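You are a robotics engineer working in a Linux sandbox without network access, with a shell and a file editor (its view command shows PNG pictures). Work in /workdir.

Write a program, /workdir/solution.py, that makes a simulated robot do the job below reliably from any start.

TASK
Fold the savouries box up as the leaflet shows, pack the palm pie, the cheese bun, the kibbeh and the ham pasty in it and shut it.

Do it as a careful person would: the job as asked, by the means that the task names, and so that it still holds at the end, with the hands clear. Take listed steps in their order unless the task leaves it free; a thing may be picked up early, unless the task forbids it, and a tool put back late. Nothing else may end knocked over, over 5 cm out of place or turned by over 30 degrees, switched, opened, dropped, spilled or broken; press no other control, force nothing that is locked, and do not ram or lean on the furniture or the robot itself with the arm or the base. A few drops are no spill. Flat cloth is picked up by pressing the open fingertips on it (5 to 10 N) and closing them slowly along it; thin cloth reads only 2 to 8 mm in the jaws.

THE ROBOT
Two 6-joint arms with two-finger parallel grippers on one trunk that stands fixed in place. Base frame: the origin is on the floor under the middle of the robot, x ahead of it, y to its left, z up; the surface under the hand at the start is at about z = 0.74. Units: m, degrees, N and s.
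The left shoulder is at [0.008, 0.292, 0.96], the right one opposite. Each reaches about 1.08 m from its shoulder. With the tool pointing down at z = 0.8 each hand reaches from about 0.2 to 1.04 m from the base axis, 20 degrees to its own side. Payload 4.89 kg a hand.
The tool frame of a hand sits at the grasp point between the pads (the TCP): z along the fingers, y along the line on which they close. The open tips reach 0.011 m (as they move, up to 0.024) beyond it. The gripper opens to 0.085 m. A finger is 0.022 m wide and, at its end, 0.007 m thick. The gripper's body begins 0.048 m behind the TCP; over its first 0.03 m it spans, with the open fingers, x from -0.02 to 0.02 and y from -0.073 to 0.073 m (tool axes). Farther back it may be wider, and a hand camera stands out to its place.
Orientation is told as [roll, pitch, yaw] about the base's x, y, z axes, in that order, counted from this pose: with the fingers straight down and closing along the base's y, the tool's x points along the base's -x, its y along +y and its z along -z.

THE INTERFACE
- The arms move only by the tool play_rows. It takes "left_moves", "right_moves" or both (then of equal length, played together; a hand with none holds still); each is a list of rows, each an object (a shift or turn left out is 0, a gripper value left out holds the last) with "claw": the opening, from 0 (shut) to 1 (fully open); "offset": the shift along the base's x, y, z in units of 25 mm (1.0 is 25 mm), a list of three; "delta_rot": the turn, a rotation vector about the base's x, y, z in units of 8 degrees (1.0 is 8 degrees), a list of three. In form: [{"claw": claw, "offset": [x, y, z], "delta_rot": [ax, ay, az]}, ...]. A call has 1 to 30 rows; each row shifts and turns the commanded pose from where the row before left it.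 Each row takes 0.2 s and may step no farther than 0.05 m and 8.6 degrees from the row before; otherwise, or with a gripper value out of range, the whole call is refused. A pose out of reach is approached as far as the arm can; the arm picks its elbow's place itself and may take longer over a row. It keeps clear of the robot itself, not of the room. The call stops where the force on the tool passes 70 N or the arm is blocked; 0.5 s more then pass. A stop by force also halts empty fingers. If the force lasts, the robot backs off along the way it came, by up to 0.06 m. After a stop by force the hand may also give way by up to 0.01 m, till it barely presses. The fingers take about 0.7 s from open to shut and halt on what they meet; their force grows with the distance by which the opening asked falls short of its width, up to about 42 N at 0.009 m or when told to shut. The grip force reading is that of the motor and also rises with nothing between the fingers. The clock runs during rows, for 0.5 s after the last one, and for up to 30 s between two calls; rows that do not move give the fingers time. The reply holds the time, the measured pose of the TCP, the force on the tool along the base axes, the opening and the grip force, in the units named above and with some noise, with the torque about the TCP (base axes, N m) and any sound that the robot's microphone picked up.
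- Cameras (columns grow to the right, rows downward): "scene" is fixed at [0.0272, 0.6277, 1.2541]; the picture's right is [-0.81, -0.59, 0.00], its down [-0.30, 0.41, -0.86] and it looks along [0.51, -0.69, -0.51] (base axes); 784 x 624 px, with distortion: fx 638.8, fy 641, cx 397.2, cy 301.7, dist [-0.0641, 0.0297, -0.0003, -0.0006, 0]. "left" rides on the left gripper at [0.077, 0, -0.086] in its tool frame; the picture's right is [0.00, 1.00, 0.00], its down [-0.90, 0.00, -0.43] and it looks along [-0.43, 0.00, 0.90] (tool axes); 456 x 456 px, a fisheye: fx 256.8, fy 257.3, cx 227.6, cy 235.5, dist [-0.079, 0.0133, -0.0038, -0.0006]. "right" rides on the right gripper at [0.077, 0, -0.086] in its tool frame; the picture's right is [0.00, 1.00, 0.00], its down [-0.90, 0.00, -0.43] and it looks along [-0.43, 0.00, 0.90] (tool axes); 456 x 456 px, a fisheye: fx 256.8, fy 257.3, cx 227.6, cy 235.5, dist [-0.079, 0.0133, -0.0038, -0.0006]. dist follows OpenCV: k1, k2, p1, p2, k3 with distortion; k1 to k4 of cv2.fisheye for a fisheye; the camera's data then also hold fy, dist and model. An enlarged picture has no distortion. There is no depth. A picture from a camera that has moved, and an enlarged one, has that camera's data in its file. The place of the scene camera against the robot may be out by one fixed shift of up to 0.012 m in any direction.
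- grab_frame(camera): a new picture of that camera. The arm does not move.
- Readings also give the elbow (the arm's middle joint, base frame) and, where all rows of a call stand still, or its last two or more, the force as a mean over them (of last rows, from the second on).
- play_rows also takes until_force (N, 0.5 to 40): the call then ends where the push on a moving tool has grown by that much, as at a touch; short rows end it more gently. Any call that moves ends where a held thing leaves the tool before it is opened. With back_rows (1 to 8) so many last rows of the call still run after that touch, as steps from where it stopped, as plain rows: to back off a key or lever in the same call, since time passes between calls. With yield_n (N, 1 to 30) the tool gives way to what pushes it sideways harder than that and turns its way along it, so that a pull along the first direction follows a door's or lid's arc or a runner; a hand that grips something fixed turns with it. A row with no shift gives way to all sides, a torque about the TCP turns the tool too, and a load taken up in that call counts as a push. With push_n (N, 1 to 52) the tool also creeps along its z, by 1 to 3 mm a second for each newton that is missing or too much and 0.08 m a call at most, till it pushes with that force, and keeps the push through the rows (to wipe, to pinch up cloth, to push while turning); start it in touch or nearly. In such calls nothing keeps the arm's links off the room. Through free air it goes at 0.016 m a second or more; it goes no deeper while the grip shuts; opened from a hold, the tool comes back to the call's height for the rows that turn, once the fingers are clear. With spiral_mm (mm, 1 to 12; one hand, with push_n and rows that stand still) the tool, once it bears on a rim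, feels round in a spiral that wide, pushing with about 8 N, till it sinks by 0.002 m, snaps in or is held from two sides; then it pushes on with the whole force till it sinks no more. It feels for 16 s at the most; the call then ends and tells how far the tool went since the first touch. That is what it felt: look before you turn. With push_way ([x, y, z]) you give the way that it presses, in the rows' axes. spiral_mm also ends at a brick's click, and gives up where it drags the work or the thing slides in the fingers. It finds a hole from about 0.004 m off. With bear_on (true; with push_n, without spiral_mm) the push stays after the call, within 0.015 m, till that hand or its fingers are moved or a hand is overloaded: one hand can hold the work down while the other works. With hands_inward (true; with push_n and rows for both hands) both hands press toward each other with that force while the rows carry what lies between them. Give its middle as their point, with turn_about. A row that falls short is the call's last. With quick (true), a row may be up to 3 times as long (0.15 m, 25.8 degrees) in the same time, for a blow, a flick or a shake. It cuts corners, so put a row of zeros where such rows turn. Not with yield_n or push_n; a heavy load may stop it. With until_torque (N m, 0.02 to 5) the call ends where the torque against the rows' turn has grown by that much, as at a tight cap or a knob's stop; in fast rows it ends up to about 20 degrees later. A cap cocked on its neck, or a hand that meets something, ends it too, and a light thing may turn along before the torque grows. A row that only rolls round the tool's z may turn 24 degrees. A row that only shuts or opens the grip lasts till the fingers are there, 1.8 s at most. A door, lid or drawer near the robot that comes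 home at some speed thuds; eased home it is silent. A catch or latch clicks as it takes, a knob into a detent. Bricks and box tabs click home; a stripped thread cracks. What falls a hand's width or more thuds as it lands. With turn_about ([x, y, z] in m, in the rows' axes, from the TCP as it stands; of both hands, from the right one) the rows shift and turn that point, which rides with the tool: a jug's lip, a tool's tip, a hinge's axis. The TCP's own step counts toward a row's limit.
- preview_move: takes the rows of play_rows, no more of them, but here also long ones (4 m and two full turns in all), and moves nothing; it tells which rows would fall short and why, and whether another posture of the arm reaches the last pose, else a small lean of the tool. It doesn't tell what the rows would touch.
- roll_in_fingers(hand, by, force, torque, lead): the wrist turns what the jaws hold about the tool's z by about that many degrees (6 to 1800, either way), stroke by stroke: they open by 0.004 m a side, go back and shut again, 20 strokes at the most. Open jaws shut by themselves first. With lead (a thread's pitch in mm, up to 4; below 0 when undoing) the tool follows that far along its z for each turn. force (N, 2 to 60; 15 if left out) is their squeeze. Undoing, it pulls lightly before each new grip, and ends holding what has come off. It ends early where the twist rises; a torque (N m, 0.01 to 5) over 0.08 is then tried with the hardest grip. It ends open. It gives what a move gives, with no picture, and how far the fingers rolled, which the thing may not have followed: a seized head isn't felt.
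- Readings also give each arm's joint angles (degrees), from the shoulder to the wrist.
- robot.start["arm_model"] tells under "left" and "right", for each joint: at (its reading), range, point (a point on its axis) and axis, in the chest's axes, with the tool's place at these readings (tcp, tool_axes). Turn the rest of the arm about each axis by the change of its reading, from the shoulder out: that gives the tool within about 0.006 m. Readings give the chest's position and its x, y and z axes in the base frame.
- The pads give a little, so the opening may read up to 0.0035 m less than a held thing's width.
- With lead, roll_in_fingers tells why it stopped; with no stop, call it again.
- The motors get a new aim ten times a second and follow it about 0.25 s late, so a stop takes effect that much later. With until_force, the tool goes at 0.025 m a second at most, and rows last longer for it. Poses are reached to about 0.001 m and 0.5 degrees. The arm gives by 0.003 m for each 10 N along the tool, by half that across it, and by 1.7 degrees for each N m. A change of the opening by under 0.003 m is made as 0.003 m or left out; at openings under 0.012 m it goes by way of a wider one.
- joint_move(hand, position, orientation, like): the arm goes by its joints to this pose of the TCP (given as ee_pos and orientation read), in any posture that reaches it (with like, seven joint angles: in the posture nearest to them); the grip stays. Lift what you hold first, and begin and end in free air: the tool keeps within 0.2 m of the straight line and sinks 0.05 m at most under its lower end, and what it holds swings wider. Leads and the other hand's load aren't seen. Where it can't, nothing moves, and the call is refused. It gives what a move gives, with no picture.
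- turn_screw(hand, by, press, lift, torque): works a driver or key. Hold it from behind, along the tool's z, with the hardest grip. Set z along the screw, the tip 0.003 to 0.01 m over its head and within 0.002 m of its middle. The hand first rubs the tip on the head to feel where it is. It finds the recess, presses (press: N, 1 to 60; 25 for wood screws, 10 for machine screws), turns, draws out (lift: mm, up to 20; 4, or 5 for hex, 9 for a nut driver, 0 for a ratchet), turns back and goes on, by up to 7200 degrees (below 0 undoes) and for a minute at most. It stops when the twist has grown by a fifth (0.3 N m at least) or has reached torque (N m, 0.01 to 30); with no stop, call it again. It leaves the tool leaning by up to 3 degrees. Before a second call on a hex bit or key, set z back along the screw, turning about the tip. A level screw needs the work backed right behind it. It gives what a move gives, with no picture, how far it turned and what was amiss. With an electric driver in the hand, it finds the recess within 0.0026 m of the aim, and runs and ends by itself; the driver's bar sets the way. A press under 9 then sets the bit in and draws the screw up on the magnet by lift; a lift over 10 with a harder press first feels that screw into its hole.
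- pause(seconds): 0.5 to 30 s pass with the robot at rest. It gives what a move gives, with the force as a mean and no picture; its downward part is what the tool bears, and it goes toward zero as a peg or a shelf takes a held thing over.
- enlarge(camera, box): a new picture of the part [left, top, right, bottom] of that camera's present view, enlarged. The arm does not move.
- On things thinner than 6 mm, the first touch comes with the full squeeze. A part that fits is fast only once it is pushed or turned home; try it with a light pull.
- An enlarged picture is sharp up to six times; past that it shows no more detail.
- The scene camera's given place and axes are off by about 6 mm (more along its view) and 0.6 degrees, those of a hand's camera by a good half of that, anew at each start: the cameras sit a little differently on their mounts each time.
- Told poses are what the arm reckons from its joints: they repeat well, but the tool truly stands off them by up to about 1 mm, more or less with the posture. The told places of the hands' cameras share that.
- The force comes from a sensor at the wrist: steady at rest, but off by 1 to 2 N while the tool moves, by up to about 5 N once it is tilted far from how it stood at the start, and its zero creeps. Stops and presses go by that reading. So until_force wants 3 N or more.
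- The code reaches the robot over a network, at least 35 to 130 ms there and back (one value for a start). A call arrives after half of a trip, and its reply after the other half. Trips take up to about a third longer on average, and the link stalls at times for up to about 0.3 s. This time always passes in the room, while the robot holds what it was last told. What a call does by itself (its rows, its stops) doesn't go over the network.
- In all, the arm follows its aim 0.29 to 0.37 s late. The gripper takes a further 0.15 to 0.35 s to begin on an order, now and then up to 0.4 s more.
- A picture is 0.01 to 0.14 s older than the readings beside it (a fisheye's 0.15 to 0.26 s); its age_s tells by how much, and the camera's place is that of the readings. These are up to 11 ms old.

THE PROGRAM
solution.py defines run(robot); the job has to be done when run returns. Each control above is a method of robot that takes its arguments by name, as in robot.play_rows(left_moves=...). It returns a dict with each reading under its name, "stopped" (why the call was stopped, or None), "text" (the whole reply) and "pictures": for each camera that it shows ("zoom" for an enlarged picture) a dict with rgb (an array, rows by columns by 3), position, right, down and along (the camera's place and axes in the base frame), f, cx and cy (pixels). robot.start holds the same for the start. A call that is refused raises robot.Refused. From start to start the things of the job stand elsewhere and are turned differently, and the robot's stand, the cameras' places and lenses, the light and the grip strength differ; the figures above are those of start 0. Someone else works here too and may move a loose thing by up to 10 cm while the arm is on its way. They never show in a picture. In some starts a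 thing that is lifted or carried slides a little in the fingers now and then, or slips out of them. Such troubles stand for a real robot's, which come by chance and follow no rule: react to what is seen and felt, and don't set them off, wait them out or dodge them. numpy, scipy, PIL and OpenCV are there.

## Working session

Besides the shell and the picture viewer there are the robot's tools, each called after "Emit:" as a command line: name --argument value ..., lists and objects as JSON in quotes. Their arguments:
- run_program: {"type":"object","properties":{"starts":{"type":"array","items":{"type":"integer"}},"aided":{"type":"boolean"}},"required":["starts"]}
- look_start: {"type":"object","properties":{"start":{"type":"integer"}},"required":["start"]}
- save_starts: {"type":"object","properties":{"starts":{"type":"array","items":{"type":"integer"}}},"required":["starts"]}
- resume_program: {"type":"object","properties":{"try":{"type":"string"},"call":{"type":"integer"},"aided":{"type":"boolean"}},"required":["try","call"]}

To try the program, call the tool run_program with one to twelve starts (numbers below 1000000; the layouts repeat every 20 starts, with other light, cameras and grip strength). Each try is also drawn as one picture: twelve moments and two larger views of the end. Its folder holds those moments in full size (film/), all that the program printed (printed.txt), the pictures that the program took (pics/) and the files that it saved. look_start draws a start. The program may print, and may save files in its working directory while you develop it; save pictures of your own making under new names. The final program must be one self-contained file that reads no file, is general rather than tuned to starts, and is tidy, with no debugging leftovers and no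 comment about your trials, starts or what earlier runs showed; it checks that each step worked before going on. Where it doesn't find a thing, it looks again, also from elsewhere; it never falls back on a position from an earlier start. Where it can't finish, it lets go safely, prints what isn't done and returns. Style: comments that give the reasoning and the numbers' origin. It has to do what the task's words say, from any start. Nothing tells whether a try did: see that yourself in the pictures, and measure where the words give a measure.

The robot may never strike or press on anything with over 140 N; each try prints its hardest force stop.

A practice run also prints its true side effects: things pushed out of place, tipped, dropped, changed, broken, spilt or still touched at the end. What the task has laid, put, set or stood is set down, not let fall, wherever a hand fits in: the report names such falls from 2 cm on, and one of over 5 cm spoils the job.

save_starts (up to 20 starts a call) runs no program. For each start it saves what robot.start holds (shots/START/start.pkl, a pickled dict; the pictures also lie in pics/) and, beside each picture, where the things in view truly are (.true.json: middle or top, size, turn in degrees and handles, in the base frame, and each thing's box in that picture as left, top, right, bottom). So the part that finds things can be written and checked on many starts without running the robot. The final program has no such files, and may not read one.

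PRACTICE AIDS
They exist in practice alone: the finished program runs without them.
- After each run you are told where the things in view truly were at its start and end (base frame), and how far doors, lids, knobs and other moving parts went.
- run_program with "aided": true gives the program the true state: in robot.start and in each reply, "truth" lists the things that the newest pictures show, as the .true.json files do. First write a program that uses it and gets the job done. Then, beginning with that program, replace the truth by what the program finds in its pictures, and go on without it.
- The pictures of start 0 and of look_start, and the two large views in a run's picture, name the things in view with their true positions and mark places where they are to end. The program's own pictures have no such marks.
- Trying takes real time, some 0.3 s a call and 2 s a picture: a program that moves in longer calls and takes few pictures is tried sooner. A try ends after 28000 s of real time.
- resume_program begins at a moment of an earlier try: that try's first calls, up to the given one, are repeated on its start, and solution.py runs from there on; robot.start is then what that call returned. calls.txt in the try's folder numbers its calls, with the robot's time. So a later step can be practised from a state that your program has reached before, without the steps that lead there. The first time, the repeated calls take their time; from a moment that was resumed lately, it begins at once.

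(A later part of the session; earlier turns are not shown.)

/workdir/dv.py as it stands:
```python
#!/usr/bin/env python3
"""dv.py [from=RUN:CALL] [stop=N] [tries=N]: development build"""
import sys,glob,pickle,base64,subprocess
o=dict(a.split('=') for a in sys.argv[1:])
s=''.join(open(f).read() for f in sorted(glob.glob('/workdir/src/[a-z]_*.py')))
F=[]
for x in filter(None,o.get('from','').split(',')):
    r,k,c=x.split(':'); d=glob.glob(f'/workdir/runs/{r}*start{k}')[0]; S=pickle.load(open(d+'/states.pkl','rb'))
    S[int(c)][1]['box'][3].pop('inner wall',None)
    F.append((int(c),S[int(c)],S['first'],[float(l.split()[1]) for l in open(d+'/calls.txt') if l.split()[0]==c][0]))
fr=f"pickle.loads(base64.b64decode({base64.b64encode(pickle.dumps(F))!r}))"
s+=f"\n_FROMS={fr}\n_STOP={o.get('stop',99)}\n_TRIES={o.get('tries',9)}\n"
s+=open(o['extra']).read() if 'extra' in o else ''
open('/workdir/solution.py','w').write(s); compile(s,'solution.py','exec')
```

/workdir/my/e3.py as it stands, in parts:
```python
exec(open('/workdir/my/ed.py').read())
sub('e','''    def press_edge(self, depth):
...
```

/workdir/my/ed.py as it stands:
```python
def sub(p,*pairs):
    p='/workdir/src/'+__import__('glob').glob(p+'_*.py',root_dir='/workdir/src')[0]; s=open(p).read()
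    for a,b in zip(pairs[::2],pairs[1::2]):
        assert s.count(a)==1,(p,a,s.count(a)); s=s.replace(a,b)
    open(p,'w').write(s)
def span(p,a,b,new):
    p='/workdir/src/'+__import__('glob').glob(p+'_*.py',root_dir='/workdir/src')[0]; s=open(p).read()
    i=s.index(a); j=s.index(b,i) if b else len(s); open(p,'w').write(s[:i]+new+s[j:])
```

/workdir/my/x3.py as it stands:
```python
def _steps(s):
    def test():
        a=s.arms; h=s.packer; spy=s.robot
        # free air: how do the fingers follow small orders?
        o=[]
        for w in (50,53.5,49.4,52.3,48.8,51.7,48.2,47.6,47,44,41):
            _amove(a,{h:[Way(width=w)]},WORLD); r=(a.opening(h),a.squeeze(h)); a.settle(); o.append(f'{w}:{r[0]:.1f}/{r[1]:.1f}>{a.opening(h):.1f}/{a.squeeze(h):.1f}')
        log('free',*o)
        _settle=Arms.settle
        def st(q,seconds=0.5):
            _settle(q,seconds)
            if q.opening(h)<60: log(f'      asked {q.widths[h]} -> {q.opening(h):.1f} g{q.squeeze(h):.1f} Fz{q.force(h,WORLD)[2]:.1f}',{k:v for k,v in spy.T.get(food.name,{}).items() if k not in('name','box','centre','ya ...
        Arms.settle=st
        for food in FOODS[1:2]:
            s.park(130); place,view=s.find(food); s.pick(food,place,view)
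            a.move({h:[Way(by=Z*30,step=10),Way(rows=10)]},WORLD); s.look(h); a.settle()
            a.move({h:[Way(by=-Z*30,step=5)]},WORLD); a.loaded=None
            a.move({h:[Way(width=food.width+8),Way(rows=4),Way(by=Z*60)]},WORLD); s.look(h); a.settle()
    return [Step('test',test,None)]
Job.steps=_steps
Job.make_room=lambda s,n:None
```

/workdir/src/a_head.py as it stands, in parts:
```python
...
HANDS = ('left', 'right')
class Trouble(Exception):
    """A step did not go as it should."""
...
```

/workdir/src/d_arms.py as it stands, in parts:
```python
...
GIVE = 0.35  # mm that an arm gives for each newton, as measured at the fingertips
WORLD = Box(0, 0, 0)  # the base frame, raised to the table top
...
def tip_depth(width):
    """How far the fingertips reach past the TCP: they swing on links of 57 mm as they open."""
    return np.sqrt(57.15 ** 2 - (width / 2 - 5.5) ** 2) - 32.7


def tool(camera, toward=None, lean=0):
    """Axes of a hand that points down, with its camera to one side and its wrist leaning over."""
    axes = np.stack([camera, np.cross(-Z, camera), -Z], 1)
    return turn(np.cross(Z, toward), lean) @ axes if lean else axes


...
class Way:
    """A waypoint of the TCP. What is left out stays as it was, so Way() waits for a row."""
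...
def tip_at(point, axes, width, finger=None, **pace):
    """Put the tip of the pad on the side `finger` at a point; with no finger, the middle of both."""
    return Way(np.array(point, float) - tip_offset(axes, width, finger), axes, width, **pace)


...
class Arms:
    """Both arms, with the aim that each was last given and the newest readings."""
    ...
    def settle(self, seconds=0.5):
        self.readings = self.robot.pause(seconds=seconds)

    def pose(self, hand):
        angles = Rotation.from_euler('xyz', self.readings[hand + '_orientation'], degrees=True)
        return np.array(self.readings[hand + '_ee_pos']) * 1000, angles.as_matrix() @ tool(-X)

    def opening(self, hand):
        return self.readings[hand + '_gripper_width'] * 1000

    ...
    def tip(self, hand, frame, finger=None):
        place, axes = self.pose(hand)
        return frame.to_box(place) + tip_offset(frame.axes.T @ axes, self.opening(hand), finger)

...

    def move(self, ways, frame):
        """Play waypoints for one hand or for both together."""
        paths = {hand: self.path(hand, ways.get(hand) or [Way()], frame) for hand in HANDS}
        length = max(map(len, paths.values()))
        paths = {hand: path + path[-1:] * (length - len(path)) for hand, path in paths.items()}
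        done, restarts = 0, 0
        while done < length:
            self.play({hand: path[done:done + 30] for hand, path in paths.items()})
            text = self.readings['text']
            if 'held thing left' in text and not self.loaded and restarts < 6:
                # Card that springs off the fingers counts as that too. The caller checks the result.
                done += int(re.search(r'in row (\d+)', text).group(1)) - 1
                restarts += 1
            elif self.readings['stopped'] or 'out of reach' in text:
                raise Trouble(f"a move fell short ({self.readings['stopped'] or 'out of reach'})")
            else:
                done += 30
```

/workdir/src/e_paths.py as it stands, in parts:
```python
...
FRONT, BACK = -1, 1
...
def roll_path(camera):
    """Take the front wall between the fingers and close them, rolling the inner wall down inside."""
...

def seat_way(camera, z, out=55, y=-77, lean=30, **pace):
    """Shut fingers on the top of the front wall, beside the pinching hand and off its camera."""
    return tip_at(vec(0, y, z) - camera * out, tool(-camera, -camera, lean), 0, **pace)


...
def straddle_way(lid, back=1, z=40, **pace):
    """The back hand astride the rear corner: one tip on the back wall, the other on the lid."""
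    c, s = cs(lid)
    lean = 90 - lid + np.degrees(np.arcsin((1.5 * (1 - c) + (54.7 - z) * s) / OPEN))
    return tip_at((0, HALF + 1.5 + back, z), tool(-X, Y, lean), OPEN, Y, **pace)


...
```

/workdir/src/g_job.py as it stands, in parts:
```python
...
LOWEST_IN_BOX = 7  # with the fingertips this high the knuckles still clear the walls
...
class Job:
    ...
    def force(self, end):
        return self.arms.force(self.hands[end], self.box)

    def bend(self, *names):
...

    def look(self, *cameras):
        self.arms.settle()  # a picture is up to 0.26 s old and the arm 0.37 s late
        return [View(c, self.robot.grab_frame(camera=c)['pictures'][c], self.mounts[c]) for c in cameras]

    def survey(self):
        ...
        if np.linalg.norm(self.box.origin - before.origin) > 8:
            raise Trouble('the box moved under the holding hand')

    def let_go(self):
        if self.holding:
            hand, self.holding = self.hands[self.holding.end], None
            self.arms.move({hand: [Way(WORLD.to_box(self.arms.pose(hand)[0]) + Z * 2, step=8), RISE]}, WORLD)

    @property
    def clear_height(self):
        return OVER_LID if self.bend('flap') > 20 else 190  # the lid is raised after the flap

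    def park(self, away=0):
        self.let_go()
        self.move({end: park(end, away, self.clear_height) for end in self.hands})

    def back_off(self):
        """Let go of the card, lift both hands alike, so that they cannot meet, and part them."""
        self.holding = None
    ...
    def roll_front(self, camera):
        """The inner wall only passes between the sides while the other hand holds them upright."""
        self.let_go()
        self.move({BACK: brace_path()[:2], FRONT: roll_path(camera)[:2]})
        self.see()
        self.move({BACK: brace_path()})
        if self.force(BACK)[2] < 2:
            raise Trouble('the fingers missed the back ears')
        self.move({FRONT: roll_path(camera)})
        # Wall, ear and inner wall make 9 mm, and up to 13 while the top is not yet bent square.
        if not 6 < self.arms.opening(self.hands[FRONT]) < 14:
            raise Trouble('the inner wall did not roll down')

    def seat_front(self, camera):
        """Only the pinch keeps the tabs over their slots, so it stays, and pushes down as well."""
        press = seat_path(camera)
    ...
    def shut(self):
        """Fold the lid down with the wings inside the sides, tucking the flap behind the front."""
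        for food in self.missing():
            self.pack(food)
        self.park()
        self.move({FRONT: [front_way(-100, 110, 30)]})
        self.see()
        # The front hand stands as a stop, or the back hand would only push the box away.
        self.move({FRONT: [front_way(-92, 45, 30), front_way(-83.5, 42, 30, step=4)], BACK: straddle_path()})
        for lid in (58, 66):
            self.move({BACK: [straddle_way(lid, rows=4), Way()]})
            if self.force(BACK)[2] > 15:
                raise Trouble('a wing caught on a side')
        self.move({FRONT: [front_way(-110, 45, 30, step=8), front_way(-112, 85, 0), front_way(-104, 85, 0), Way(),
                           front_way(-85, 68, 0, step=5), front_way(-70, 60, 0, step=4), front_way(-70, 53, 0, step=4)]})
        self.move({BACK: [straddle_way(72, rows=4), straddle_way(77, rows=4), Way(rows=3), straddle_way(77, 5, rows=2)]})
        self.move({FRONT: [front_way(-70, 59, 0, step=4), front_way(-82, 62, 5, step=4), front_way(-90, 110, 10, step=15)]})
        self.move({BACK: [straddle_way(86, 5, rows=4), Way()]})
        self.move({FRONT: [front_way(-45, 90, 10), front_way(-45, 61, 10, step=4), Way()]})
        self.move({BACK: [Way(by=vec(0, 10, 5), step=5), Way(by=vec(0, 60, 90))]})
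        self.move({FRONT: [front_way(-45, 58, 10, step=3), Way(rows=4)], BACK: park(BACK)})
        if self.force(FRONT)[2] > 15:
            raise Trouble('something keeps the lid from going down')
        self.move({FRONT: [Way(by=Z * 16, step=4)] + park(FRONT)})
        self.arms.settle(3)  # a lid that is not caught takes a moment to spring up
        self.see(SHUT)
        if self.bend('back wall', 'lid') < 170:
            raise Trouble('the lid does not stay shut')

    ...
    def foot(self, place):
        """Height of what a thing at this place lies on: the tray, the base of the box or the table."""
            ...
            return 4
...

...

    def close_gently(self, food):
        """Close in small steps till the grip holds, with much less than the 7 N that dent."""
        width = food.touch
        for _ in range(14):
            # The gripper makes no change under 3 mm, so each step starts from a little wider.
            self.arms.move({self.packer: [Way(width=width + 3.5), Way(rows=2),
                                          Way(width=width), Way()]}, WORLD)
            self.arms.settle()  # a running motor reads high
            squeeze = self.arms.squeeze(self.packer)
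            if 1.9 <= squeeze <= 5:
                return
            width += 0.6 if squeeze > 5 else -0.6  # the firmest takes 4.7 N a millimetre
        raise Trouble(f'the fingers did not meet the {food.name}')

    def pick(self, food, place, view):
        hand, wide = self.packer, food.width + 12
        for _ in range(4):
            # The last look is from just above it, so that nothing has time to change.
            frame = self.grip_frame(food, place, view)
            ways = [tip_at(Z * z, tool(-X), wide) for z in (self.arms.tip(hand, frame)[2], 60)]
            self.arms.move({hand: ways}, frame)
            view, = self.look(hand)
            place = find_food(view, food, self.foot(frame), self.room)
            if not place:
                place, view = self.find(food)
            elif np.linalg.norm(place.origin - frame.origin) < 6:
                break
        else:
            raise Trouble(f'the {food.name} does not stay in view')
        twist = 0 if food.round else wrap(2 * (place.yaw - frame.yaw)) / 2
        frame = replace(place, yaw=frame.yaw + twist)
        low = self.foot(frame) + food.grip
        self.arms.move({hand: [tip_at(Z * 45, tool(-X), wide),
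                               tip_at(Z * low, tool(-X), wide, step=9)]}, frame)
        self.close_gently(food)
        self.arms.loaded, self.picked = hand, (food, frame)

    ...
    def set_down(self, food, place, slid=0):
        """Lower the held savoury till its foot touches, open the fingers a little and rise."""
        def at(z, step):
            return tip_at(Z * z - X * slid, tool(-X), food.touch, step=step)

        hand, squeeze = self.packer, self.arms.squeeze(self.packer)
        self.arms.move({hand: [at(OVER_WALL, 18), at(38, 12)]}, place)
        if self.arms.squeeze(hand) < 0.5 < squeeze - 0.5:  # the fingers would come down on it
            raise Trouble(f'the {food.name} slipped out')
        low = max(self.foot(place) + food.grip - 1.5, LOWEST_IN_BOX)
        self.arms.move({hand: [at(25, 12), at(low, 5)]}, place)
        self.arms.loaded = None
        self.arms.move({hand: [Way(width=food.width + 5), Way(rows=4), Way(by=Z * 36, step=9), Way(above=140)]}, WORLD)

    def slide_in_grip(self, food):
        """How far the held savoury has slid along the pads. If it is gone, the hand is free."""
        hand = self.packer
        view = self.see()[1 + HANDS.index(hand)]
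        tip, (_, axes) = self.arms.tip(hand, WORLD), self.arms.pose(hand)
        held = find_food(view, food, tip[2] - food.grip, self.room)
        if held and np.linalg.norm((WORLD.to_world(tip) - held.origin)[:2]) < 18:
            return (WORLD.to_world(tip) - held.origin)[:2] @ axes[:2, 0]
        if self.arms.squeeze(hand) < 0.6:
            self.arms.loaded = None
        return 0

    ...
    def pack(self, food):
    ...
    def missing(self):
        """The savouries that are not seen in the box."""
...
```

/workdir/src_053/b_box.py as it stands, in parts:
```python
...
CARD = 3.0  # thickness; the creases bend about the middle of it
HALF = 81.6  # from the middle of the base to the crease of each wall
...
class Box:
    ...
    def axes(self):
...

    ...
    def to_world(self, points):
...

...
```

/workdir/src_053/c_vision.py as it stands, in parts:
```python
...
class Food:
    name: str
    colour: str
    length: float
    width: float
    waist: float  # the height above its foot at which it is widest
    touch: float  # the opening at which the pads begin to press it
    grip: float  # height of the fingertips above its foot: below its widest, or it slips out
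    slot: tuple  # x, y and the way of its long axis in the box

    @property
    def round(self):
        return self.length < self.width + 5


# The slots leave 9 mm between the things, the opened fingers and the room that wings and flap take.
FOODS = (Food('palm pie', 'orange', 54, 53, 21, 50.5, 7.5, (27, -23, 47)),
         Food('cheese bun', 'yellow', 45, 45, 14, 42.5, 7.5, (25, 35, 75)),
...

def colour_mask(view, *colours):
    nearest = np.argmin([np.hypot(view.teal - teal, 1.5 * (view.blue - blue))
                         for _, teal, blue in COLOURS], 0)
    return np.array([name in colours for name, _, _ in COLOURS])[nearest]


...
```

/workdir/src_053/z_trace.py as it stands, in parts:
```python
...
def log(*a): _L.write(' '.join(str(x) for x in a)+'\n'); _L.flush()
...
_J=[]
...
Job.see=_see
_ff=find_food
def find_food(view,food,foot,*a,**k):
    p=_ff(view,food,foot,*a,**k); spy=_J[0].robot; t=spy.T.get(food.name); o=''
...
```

```bash
cd /workdir; for s in 36 45; do grep -v "see#\|food#\|park\|find" runs/057_start$s/log.txt | cut -c1-330 | sed -E "s/'(size|tilt|foot_top_z)': //g"; done
```

```text
#1 4s survey:1186<_survey L(557 251 239)w85 R(558 -9 239)w85  
#5 8s survey:1186<_survey L(537 231 199)w85 R(538 11 199)w85  
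#9 13s survey:1186<_survey L(517 271 219)w85 R(518 -29 220)w85  
survey (541.0 88.9 -9.8) {-1: 'right', 1: 'left'} err(0.3 0.5 -0.2)
free 50:50.1/0.0>50.1/0.0 53.5:53.1/0.1>53.1/0.0 49.4:49.2/0.1>49.2/0.1 52.3:52.5/0.0>52.5/0.0 48.8:49.2/0.1>49.2/0.0 51.7:52.5/0.1>52.5/0.1 48.2:48.0/0.0>48.0/0.0 47.6:48.0/0.0>48.0/0.1 47:48.0/0.0>48.0/0.2 44:44.1/0.0>44.1/0.0 41:41.1/0.0>41.1/0.1
#41 52s pick:1542<test R(164 -362 60)w56  
      asked 57 -> 56.4 g0.1 Fz0.2 {[0.045, 0.045, 0.029], 0, [0.744, 0.773]}
#44 55s pick:1554<test R(163 -361 12)w56  
#45 58s close_gently:1527<pick R(163 -361 9)w43g0.9  
      asked 42.5 -> 42.9 g0.8 Fz1.3 {[0.045, 0.045, 0.029], 0, [0.744, 0.773]}
#47 61s close_gently:1527<pick R(163 -362 10)w42g1.2  
      asked 41.9 -> 42.3 g1.0 Fz1.3 {[0.045, 0.045, 0.029], 0, [0.744, 0.773]}
#49 65s close_gently:1527<pick R(163 -362 9)w42g0.9  
      asked 41.3 -> 42.0 g0.7 Fz1.0 {[0.045, 0.045, 0.029], 0, [0.744, 0.773]}
#51 68s close_gently:1527<pick R(163 -362 9)w42g1.5  
      asked 40.699999999999996 -> 41.1 g1.2 Fz1.3 {[0.045, 0.045, 0.029], 0, [0.744, 0.773]}
   ! 53 stopped in row 5 (right hand): the held thing left the tool; the commanded pose is now the measured one
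#54 72s close_gently:1527<pick R(163 -362 9)w41g1.9  
      asked 40.099999999999994 -> 40.8 g1.6 Fz1.6 {[0.045, 0.045, 0.029], 0, [0.744, 0.773]}
#56 76s close_gently:1527<pick R(162 -362 9)w40g1.8  
      asked 39.49999999999999 -> 39.9 g1.9 Fz2.1 {[0.045, 0.045, 0.029], 0, [0.744, 0.773]}
#58 80s test:1880 R(162 -362 39)w40g1.9  
      asked 39.49999999999999 -> 39.9 g2.0 Fz-0.2 {[0.045, 0.045, 0.029], 0, [0.774, 0.803]}
      asked 39.49999999999999 -> 39.9 g1.7 Fz-0.3 {[0.045, 0.045, 0.029], 0, [0.774, 0.803]}
#62 84s test:1881 R(162 -362 9)w40g1.9  
#63 86s test:1882 R(162 -362 71)w53  
      asked 53 -> 53.1 g0.1 Fz-0.1 {[0.045, 0.045, 0.029], 0, [0.744, 0.773]}
      asked 53 -> 53.1 g0.1 Fz-0.3 {[0.045, 0.045, 0.029], 0, [0.744, 0.773]}
== DONE 0 test at call 66, 89s
>>> The box is folded, packed and shut.
#1 4s survey:1186<_survey L(462 459 239)w85 R(463 198 239)w85  
#5 9s survey:1186<_survey L(442 439 199)w85 R(443 219 199)w85  
   ! 10 left hand out of reach, approached as far as the arm can: row 6 (row 6: joint 6 at its end (1 is at the shoulder); short by 0.0 m and 4.0 degrees)
#10 19s survey:1186<_survey L(422 478 219)w85 R(423 180 219)w85  
survey (465.1 300.5 7.2) {-1: 'right', 1: 'left'} err(1.1 0.3 0.0)
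free 50:50.4/0.1>50.4/0.1 53.5:53.1/0.0>53.1/0.1 49.4:49.3/0.1>49.3/0.0 52.3:52.5/0.0>52.5/0.1 48.8:49.3/0.1>49.3/0.1 51.7:52.5/0.1>52.5/0.1 48.2:48.3/0.1>48.3/0.0 47.6:48.3/0.0>48.3/0.0 47:48.3/0.0>48.3/0.0 44:44.5/0.0>44.5/0.1 41:41.3/0.0>41.3/0.1
#43 66s pick:1542<test R(-57 -317 60)w56  
      asked 57 -> 56.3 g0.0 Fz-0.5 {[0.045, 0.045, 0.029], 0, [0.744, 0.773]}
#46 69s pick:1554<test R(-57 -318 12)w56  
#47 72s close_gently:1527<pick R(-57 -318 10)w43g0.6  
      asked 42.5 -> 42.9 g1.2 Fz0.6 {[0.045, 0.045, 0.029], 0, [0.744, 0.773]}
#49 76s close_gently:1527<pick R(-57 -318 10)w42g1.1  
      asked 41.9 -> 42.4 g0.8 Fz0.7 {[0.045, 0.045, 0.029], 0, [0.744, 0.773]}
#51 79s close_gently:1527<pick R(-57 -318 10)w42g1.4  
      asked 41.3 -> 41.6 g1.4 Fz1.2 {[0.045, 0.045, 0.029], 0, [0.744, 0.773]}
#53 82s close_gently:1527<pick R(-57 -318 9)w41g2.2  
      asked 40.699999999999996 -> 41.3 g1.4 Fz1.1 {[0.045, 0.045, 0.029], 0, [0.744, 0.773]}
#55 85s close_gently:1527<pick R(-57 -318 10)w41g1.6  
      asked 40.099999999999994 -> 40.8 g1.8 Fz1.1 {[0.045, 0.045, 0.029], 0, [0.744, 0.773]}
   ! 57 stopped in row 5 (right hand): the held thing left the tool; the commanded pose is now the measured one
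#58 90s close_gently:1527<pick R(-58 -318 9)w40g1.1  
      asked 39.49999999999999 -> 40.0 g1.6 Fz-0.5 {[0.045, 0.045, 0.029], 0, [0.744, 0.773]}
#60 93s close_gently:1527<pick R(-58 -318 9)w40g1.9  
      asked 38.89999999999999 -> 39.7 g1.5 Fz1.1 {[0.045, 0.045, 0.029], 0, [0.744, 0.773]}
#62 96s close_gently:1527<pick R(-58 -317 9)w39g1.7  
      asked 38.29999999999999 -> 39.2 g1.8 Fz1.1 {[0.045, 0.045, 0.029], 0, [0.744, 0.773]}
   ! 64 stopped in row 5 (right hand): the held thing left the tool; the commanded pose is now the measured one
#65 101s close_gently:1527<pick R(-58 -317 9)w39g1.5  
      asked 37.69999999999999 -> 38.7 g2.4 Fz1.0 {[0.045, 0.045, 0.029], 0, [0.744, 0.773]}
#67 105s test:1880 R(-58 -318 38)w39g1.7  
      asked 37.69999999999999 -> 38.7 g1.6 Fz-0.6 {[0.045, 0.045, 0.029], 0, [0.773, 0.802]}
      asked 37.69999999999999 -> 38.7 g1.8 Fz-0.4 {[0.045, 0.045, 0.029], 0, [0.773, 0.802]}
#71 109s test:1881 R(-58 -318 9)w39g2.3  
#72 112s test:1882 R(-58 -318 71)w54  
      asked 53 -> 53.1 g0.0 Fz-0.3 {[0.045, 0.045, 0.029], 0, [0.744, 0.773]}
      asked 53 -> 53.1 g0.1 Fz-0.4 {[0.045, 0.045, 0.029], 0, [0.744, 0.773]}
== DONE 0 test at call 75, 114s
>>> The box is folded, packed and shut.
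```

```bash
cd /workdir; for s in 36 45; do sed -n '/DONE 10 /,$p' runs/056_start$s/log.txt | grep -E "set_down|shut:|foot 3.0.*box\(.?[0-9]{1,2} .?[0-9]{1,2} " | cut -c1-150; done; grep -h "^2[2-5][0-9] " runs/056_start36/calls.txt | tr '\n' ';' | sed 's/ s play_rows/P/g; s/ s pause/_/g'
```

```text
#287 525s set_down:1581<pack R(-34 -32 39)w32g1.7  
#288 527s set_down:1585<pack R(-34 -32 10)w32g1.7  
#289 530s set_down:1587<pack R(-34 -32 118)w38  
  food#293 kibbeh foot 3.0 (501 63 -138) err(-0.6 -0.0 -0.9) true in box(-34 -31 17) tilt 0
#313 562s set_down:1581<pack R(-31 29 39)w36g1.5  
#314 564s set_down:1585<pack R(-31 29 8)w36g1.4  
#315 567s set_down:1587<pack R(-31 29 119)w42  
  food#319 ham pasty foot 3.0 (515 123 -141) err(-1.8 0.6 0.3) true in box(-30 30 14) tilt 0
  food#324 palm pie foot 3.0 (561 59 90) err(1.2 1.1 0.0) true in box(24 -25 17) tilt 0
  food#324 cheese bun foot 3.0 (572 114 70) err(-0.1 -0.2 0.0) true in box(26 32 17) tilt 0
  food#324 kibbeh foot 3.0 (502 63 46) err(0.1 0.1 2.7) true in box(-34 -30 17) tilt 0
  food#324 ham pasty foot 3.0 (516 122 -136) err(-1.1 -0.2 4.9) true in box(-30 30 14) tilt 0
#326 575s shut:1439 R(1 -110 106)F(2 -2 3)w70  
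#332 585s shut:1442 L(-1 58 73)F(-2 -2 -2)w85 R(1 -93 38)F(2 -3 3)w70 BW=90 lid=45 
#333 587s shut:1444 L(0 54 68)w85 lid=55 
#334 589s shut:1444 L(-1 51 64)w85 lid=64 
#335 594s shut:1447 R(1 -81 56)F(-0 -3 5)w70 BW=85 lid=69 LF=93 
#336 598s shut:1449 L(-0 51 58)w86g0.5 lid=78 LF=96 
#337 600s shut:1450 R(1 -102 109)w70 LF=93 
#338 602s shut:1451 L(0 49 51)w85 BW=87 lid=88 
#339 605s shut:1452 R(2 -56 61)F(1 -1 3)w70g0.7 lid=91 LF=88 
#340 607s shut:1453 L(-1 119 146)w85  
#341 610s shut:1454 L(-0 261 178)w85 R(1 -56 58)w70g0.6  
#342 613s shut:1457 R(1 -141 181)w85  
#310 570s set_down:1581<pack R(-36 -34 39)w32g1.9  
#311 572s set_down:1585<pack R(-35 -34 10)w32g1.9  
#312 575s set_down:1587<pack R(-36 -34 119)w38  
  food#316 kibbeh foot 3.0 (473 242 -135) err(0.4 0.5 -0.3) true in box(-35 -33 17) tilt 0
#340 617s set_down:1581<pack R(-35 28 39)w36g2.5  
#341 618s set_down:1585<pack R(-34 28 8)w36g2.8  
#342 622s set_down:1587<pack R(-35 28 119)w42  
  food#346 ham pasty foot 3.0 (482 303 -137) err(-1.3 0.8 -0.3) true in box(-33 29 14) tilt 0
  food#351 palm pie foot 3.0 (535 241 97) err(1.5 1.4 0.0) true in box(24 -26 17) tilt 0
  food#351 cheese bun foot 3.0 (540 297 68) err(0.3 0.9 0.0) true in box(24 30 17) tilt 0
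  food#351 kibbeh foot 3.0 (475 242 -135) err(1.6 1.5 -0.2) true in box(-36 -33 17) tilt 0
  food#351 ham pasty foot 3.0 (482 302 49) err(-0.5 0.0 6.1) true in box(-33 29 14) tilt 0
#353 630s shut:1439 R(-2 -110 106)w70  
#359 641s shut:1442 L(0 57 73)w85 R(-2 -93 39)w70 BW=90 lid=46 
#360 643s shut:1444 L(0 53 69)w85 lid=55 
#361 644s shut:1444 L(1 50 64)w85g0.6 lid=64 
#362 650s shut:1447 R(-1 -81 56)F(-0 -3 1)w70 BW=88 lid=66 LF=98 
#363 653s shut:1449 L(0 50 58)F(0 1 3)w85g1.0 lid=77 
#364 656s shut:1450 R(-1 -102 110)w70 LF=94 
#365 658s shut:1451 L(1 47 52)w85g0.8 lid=87 LF=91 RBE=89 
#366 660s shut:1452 R(-1 -56 61)w70 lid=91 LF=89 
#367 662s shut:1453 L(0 118 146)w85  
#368 666s shut:1454 L(-0 261 178)w85 R(-1 -56 58)w70  
#369 668s shut:1457 R(-1 -141 182)w85  
220 422.3 s grab_frame;221 424.8P;222 425.8_;223 425.9 s grab_frame;224 427.6P;225 429.7P;226 430.8_;227 433.1P;228 434.2_;229 436.5P;230 437.6_;231 439.3P;232 440.3_;233 443.1P;234 444.8P;235 445.8_;236 448.2P;237 449.1P;238 450.2_;239 452.3P;240 453.3_;241 456.4P;242 458.0P;243 459.0_;244 461.6P;245 462.6_;246 464.4P;247 465.4_;248 467.1P;249 468.1_;250 469.9P;251 470.9_;252 473.0P;253 474.1_;254 480.9P;255 482.0_;256 482.0 s grab_frame;257 482.1 s grab_frame;258 482.2 s grab_frame;259 484.2P;
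```

```bash
cd /workdir && sed -n '/DONE 2 /,$p' runs/056_start38/log.txt | cut -c1-190 | head -70; echo; sed -n '/DONE 3 /,/DONE 4 /p' runs/056_start34/log.txt | cut -c1-190
```

```text
== DONE 2 turn in two ears at call 80, 126s
#81 129s let_go:1244<hold R(1 -45 102)w0g16.7  
#82 133s hold:1227<fold_ears L(-0 48 128)w0g16.6 R(-134 -130 111)w14  
  see#86  [e540 d0.2 b0.000] err(-0.4 -0.7 0.0)  0.3s 
#87 137s hold:1229<fold_ears L(-0 47 4)F(-8 -1 24)w0g15.8  
#88 138s hold:1233<fold_ears L(-0 47 4)F(-4 -2 39)w0g16.5  
#89 138s hold:1233<fold_ears L(-0 47 4)F(0 -0 42)w0g16.5  
  see#93  [e381 d0.2 b0.001] err(-0.3 -0.7 0.1)  0.3s 
#95 152s fold_ears:1351 L(-1 47 4)F(-1 1 42)w0g16.3 R(-0 -100 130)w50 LFE=87 
  see#99  [e379 d0.2 b0.001] err(-0.7 -0.7 -0.0)  0.5s 
#101 167s fold_ears:1351 L(-0 47 4)F(-2 -2 42)w0g16.3 R(1 -100 129)w50 RFE=89 
  see#105  [e391 d0.2 b0.001] err(-0.6 -0.7 -0.1)  0.5s 
== DONE 3 turn in two ears at call 105, 168s
#106 174s lift:1316<raise_front L(-0 47 4)F(0 4 40)w0g16.5 R(1 -166 3)F(0 -11 8)w50g6.8  
#107 178s lift:1324<raise_front L(-0 48 4)F(-0 6 40)w0g16.2 R(1 -149 42)F(-1 -13 8)w51g7.4 IW=34 WT=14 
#110 195s raise_front:1375<lock_front L(-0 47 4)F(-0 0 42)w0g16.3 R(1 -107 137)w47 FW=66 IW=18 LFE=90 LS=54 RFE=91 RS=53 
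  see#114  [e388 d0.3 b0.001] err(-0.6 -0.8 0.1) LFE=85/90 0.8s 
#116 209s raise_front:1383<lock_front L(-0 47 4)F(0 0 41)w0g16.3 R(125 -29 114)w0g15.9 LS=70 RS=70 
  see#120  [e304 d0.3 b0.001] err(-0.7 -0.7 -0.0) LFE=85/90 0.5s 
#121 214s let_go:1244<roll_front L(-1 48 104)w0g16.2  
#122 217s roll_front:1391<lock_front L(-1 80 111)w85 R(1 -151 130)w38  
  see#126  [e573 d0.2 b0.000] err(-0.3 -0.5 0.1) LFE=85/90 0.3s 
   ! 127 stopped in row 16 (left hand): the held thing left the tool; the commanded pose is now the measured one
#128 230s roll_front:1393<lock_front L(1 79 39)F(1 1 6)w53 LS=92 RS=92 
   ! 129 stopped in row 30 (right hand): the held thing left the tool; the commanded pose is now the measured one
#131 246s roll_front:1396<lock_front R(0 -77 28)F(-0 3 4)w19g15.4 |box(0.5 -2.7 0.2) FW=89 IW=66 WT=95 
>>> lock the front wall: the inner wall did not roll down
#132 249s back_off:1259<_back L(-0 79 179)w64 R(0 -78 166)w31 |box(0.5 -11.1 0.1) FW=67 IW=35 LBE=85 LFE=88 LS=72 RBE=84 RFE=88 RS=72 WT=54 
#133 250s back_off:1264<_back L(-0 129 179)w64 R(-0 -128 166)w31 |box(0.5 -11.1 0.1)  
#134 254s park:1252 L(-0 259 179)w85 R(-0 -140 178)w85 |box(0.5 -11.2 0.1)  
  see#138  [e609 d0.3 b0.000] err(-0.6 -0.5 0.0) LBE=90/85 RBE=88/84 1.1s 
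#139 260s hold:1227<raise_front L(-0 44 129)w0g15.5 R(-0 -178 132)w47  
  see#143  [e542 d0.3 b0.000] err(-0.7 -0.6 0.0) LBE=90/85 RBE=88/84 0.3s 
#144 264s hold:1229<raise_front L(-0 44 4)F(-6 -1 20)w0g16.4  
#145 264s hold:1233<raise_front L(-0 44 4)F(-3 -2 39)w0g16.1  
#146 265s hold:1233<raise_front L(-0 44 4)F(-3 1 42)w0g16.7  
  see#150  [e336 d0.3 b0.001] err(-0.9 -0.7 -0.0) LBE=90/85 RBE=88/84 0.3s 
#151 269s let_go:1244<roll_front L(-1 44 104)w0g16.2  
#152 273s roll_front:1391<lock_front L(-1 77 112)w85 R(-0 -151 131)w38  
  see#156  [e596 d0.3 b0.000] err(-0.4 -0.7 0.1) FW=72/66 LBE=90/85 RBE=88/84 0.4s 
#157 280s roll_front:1393<lock_front L(-0 77 40)F(1 1 5)w52 LS=92 RS=92 
   ! 158 stopped in row 30 (right hand): the held thing left the tool; the commanded pose is now the measured one
#160 294s roll_front:1396<lock_front R(0 -78 28)F(0 -0 5)w16g15.7 FW=89 IW=88 LBE=82 LFE=90 RBE=80 RFE=90 WT=80 
>>> lock the front wall: the inner wall did not roll down
#161 298s back_off:1259<_back L(0 79 177)w66 R(0 -78 166)w28 |box(0.5 -9.9 0.1) FW=69 IW=45 LBE=77 LFE=87 LS=78 RBE=75 RFE=87 RS=78 WT=50 
#162 299s back_off:1264<_back L(0 129 177)w66 R(0 -128 166)w28 |box(0.5 -9.9 0.1)  
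#163 302s park:1252 L(-0 261 179)w84 R(0 -140 178)w84 |box(0.5 -9.9 0.1)  
  see#167  [e662 d0.2 b0.000] err(-1.3 -0.6 -0.2) LBE=90/77 RBE=88/75 1.0s 
#168 308s hold:1227<raise_front L(1 45 129)w0g14.8 R(-1 -177 132)w46  
  see#172  [e620 d0.2 b0.000] err(-1.0 -0.8 -0.1) LBE=90/77 RBE=88/75 0.3s 
#173 312s hold:1229<raise_front L(1 45 4)F(-5 -1 19)w0g14.9  
#174 313s hold:1233<raise_front L(1 45 4)F(-5 -3 39)w0g14.1  
#175 314s hold:1233<raise_front L(1 45 4)F(-2 -1 41)w0g14.0  
  see#179  [e403 d0.2 b0.002] err(-1.1 -0.9 -0.1) LBE=90/77 RBE=88/75 0.3s 
#180 317s let_go:1244<roll_front L(1 46 104)w0g14.9  
#181 321s roll_front:1391<lock_front L(1 79 112)w85 R(-1 -150 130)w38  
  see#185  [e660 d0.2 b0.000] err(-1.0 -0.7 -0.1) LBE=90/77 RBE=88/75 0.3s 
#186 327s roll_front:1393<lock_front L(1 79 41)F(0 0 8)w51g1.7 |box(-3.8 0.5 -0.1) LS=92 
#189 347s roll_front:1396<lock_front R(-0 -77 33)F(0 -0 6)w53g3.5 |box(-3.0 -6.8 0.0) FW=82 IW=53 LBE=72 LFE=91 RBE=67 RFE=108 RS=82 WT=47 
>>> lock the front wall: the inner wall did not roll down
#190 351s back_off:1259<_back L(2 80 179)w62 R(-1 -76 172)w65 |box(-5.4 -5.3 1.3) FW=67 IW=47 LFE=86 LS=75 RFE=93 RS=72 
#191 352s back_off:1264<_back L(2 131 179)w62 R(-0 -126 172)w65 |box(-5.4 -5.3 1.3)  
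#192 355s park:1252 L(0 260 179)w84 R(1 -140 180)w85 |box(-5.5 -5.4 1.4)  
  see#196  [e569 d0.3 b0.000] err(-0.7 -0.9 -0.0) LBE=90/72 RBE=88/68 1.2s 
#197 361s hold:1227<raise_front L(-1 45 129)w0g16.5 R(1 -179 134)w47  
  see#201  [e508 d0.3 b0.000] err(-1.3 -0.7 0.0) LBE=90/72 RBE=88/68 0.3s 
#202 365s hold:1229<raise_front L(-1 46 4)F(-5 -1 21)w0g16.0  
#203 366s hold:1233<raise_front L(-1 46 4)F(-3 -2 38)w0g15.9  
#204 367s hold:1233<raise_front L(-1 46 4)F(-2 -0 42)w0g16.0  
  see#208  [e322 d0.3 b0.002] err(-1.1 -0.7 0.0) LBE=90/72 RBE=88/68 0.3s 

== DONE 3 turn in two ears at call 105, 173s
#106 179s lift:1316<raise_front L(1 44 3)F(-1 5 39)w0g18.1 R(1 -167 3)F(-1 -15 10)w51g8.6  
#107 184s lift:1324<raise_front L(1 44 3)F(-1 5 39)w0g17.9 R(1 -152 41)F(-0 -12 7)w50g7.2 IW=31 WT=14 
#110 201s raise_front:1375<lock_front L(2 44 3)F(0 2 39)w0g17.6 R(-0 -108 136)w48 FW=66 IW=23 LFE=90 LS=54 RS=53 HANDS 14@56/71
  see#114  [e478 d0.3 b0.001] err(0.1 0.9 -0.0) LFE=85/90 0.9s 
#116 216s raise_front:1383<lock_front L(1 44 3)F(-0 1 40)w0g17.8 R(126 -30 113)w0g17.7 LS=70 RS=70 
  see#120  [e411 d0.3 b0.001] err(0.3 1.1 0.0) LFE=85/90 0.6s 
#121 220s let_go:1244<roll_front L(1 43 104)w0g17.8  
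#122 224s roll_front:1391<lock_front L(0 78 110)w85 R(1 -150 129)w38  
  see#126  [e574 d0.3 b0.000] err(0.3 0.7 0.2) LFE=85/90 0.3s 
#127 236s roll_front:1393<lock_front L(2 78 42)F(0 -1 13)w53g2.0 LS=92 RS=92 
   ! 129 stopped in row 2 (right hand): the held thing left the tool; the commanded pose is now the measured one
#130 252s roll_front:1396<lock_front L(1 78 41)F(0 0 11)w53g2.2 R(0 -78 27)w9g12.0 FW=90 IW=119 WT=61 
   ! 131 heard: click, click
#132 260s seat_front:1404<lock_front L(-55 -78 61)F(-1 5 29)w0g11.8 R(0 -78 25)F(-0 -2 9)w10g12.6 IW=100 LS=89 RS=89 WT=80 HANDS 7@30/31
#133 262s seat_front:1408<lock_front L(-55 -78 61)F(-1 4 42)w0g12.1 R(0 -78 27)w12 tilt 1 IW=95 WT=84 HANDS 7@2/7
#134 266s seat_front:1409<lock_front L(-40 130 105)w0g17.9  HANDS 8@0/10
#135 271s seat_front:1410<lock_front L(-0 260 178)w85 R(0 -140 179)w85  
  see#139  [e807 d0.2 b0.000] err(-0.5 0.7 -0.1) WT=71/90 LFE=84/90 1.0s 
== DONE 4 lock the front wall at call 139, 272s
```

```bash
cd /workdir && cat > my/e4.py <<'E'
exec(open('/workdir/my/ed.py').read())
sub('d','''    def move(self, ways, frame):
''','''    def trim_aims(self):
        """A stop under load leaves an aim a few mm off. A free hand at rest shows by how much."""
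        for hand in HANDS:
            (place, axes), (aim, aim_axes) = self.pose(hand), self.aims[hand]
            off = np.linalg.norm(place - aim) > 1.5 or np.linalg.norm(axes - aim_axes) > 0.025
            if off and np.linalg.norm(self.force(hand, WORLD)) < 5:
                self.aims[hand] = place, axes

    def move(self, ways, frame):
''')
sub('g','''        self.arms.settle()  # a picture is up to 0.26 s old and the arm 0.37 s late
''','''        self.arms.settle()  # a picture is up to 0.26 s old and the arm 0.37 s late
        self.arms.trim_aims()
''','''        self.move({FRONT: roll_path(camera)})
        # Wall, ear and inner wall make 9 mm, and up to 13 while the top is not yet bent square.
        if not 6 < self.arms.opening(self.hands[FRONT]) < 14:
''','''        self.move({FRONT: roll_path(camera)})
        # Wall, ear and inner wall make 9 mm, and up to 13 while the top is not yet bent square.
        for _ in range(3):
            if 13 < self.arms.opening(self.hands[FRONT]) < 28:
                self.move({FRONT: bite_path(camera, self.arms.opening(self.hands[FRONT]))})
        if not 6 < self.arms.opening(self.hands[FRONT]) < 14:
''','''        self.move({BACK: [straddle_way(72, rows=4), straddle_way(77, rows=4), Way(rows=3), straddle_way(77, 5, rows=2)]})
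''','''        self.move({BACK: [straddle_way(72, rows=4), straddle_way(77, rows=4), straddle_way(82, 3, rows=4),
                          Way(rows=3), straddle_way(82, 5, rows=2)]})
''','''        for food in self.missing():
            self.pack(food)
''','''        if self.bend('flap') < 25:
            raise Trouble('the flap has lost its crease and would jam')
        for food in self.missing():
            self.pack(food)
''')
sub('e','''def seat_way(''','''def bite_path(camera, opening):
    """Pinch again lower down, where a weak grip has the leverage to drag the tabs over the base."""
    def at(z, width, gap, **pace):
        return tip_at((0, -HALF - CARD / 2 + gap / 2, z), tool(camera), width, **pace)

    wide = opening + 9
    return [at(27, wide, wide - 2, rows=2), Way(rows=2), at(13, wide, wide - 2, step=5), Way(),
            at(13, 0, opening, rows=2), at(13, 0, 9.6, rows=5), Way(rows=4),
            at(13, 13, 9.6), Way(rows=2), at(27, 13, 9.6, step=5), Way(), at(27, 4, 9.6), Way(rows=3)]


def seat_way(''')
span('c','    touch: float','\n    @property\n    def round','''    touch: float  # the opening at which the pads hold it
    squeeze: float  # the least that the grip then reads
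    grip: float  # height of the fingertips above its foot: below its widest, or it slips out
    slot: tuple  # x, y and the way of its long axis in the box
''')
span('c',"FOODS = (",'\n\ndef colour_mask','''# The pie and the bun give 3 mm to a newton. The pasty's round side ends in a thin, low edge.
FOODS = (Food('palm pie', 'orange', 54, 53, 21, 49.3, 0.7, 6, (27, -23, 47)),
         Food('cheese bun', 'yellow', 45, 45, 14, 41.5, 0.5, 6, (25, 35, 75)),
         Food('kibbeh', 'brown', 62, 33, 14, 31.7, 1.4, 6, (-33, -32, 52)),
         Food('ham pasty', 'orange', 62, 37, 10, 35.9, 1.7, 0.8, (-32, 30, 51)))
''')
span('g','    def close_gently','    def pick(','''    def lower_round(self, food, frame, wide):
        """Feel with the open fingertips for what the savoury lies on, then rise to grip it."""
        hand = self.packer
        self.arms.move({hand: [tip_at(Z * 45, tool(-X), wide),
                               tip_at(Z * (self.foot(frame) + 3), tool(-X), wide, step=9)]}, frame)
        self.arms.settle()
        free = self.arms.force(hand, frame)[2]
        for _ in range(5):
            self.arms.move({hand: [Way(by=-Z * 2.2)]}, frame)
            self.arms.settle()
            push = self.arms.force(hand, frame)[2] - free
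            if push > 2:
                break
        sink = tip_depth(food.touch) - tip_depth(wide)  # the fingertips swing down as they close
        self.arms.move({hand: [Way(by=Z * (push * GIVE + sink + food.grip))]}, frame)

    def close_gently(self, food):
        """Close till the grip holds, with much less than the 7 N that dent."""
        width = food.touch
        for _ in range(6):
            # The gripper makes no change under 3 mm, so each try starts from a little wider.
            self.arms.move({self.packer: [Way(width=width + 4), Way(rows=3),
                                          Way(width=width), Way()]}, WORLD)
            self.arms.settle()  # a running motor reads high
            squeeze = self.arms.squeeze(self.packer)
            if food.squeeze <= squeeze <= 5:
                return
            width += 0.5 if squeeze > 5 else -0.5  # the firmest takes 4.7 N a millimetre
        raise Trouble(f'the fingers did not meet the {food.name}')

''')
sub('g','''        low = self.foot(frame) + food.grip
        self.arms.move({hand: [tip_at(Z * 45, tool(-X), wide),
                               tip_at(Z * low, tool(-X), wide, step=9)]}, frame)
''','''        self.lower_round(food, frame, wide)
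''','low = max(self.foot(place) + food.grip - 1.5, LOWEST_IN_BOX)','low = max(self.foot(place) + food.grip, LOWEST_IN_BOX)',
'''            return (WORLD.to_world(tip) - held.origin)[:2] @ axes[:2, 0]
''','''            slid = (WORLD.to_world(tip) - held.origin)[:2] @ axes[:2, 0]
            return slid if abs(slid) > 6 else 0  # the pads hide some of it, which shifts it by 4
''')
sub('z','''_ff=find_food
''','''_settle=Arms.settle
def _st(s,seconds=0.5):
    _settle(s,seconds); n=sys._getframe(1).f_code.co_name
    if n in('close_gently','lower_round'): h=_J[0].packer; log(f'      {n} asked {s.widths[h] or 0:.1f} -> {s.opening(h):.1f} g{s.squeeze(h):.1f} Fz{s.force(h,WORLD)[2]:.1f} z{s.tip(h,WORLD)[2]:.1f}')
Arms.settle=_st
_trim=Arms.trim_aims
def _tr(s):
    b=dict(s.aims); _trim(s)
    for h in HANDS:
        if b[h] is not s.aims[h]: log('      trim',h,s.aims[h][0]-b[h][0],f'{np.linalg.norm(s.aims[h][1]-b[h][1])*40.5:.1f}deg')
Arms.trim_aims=_tr
_ff=find_food
''')
E
python3 my/e4.py && grep -n "squeeze(hand) <" src/g_job.py && ./dv.py
```

```text
479:        if self.arms.squeeze(hand) < 0.5 < squeeze - 0.5:  # the fingers would come down on it
495:        if self.arms.squeeze(hand) < 0.6:
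```

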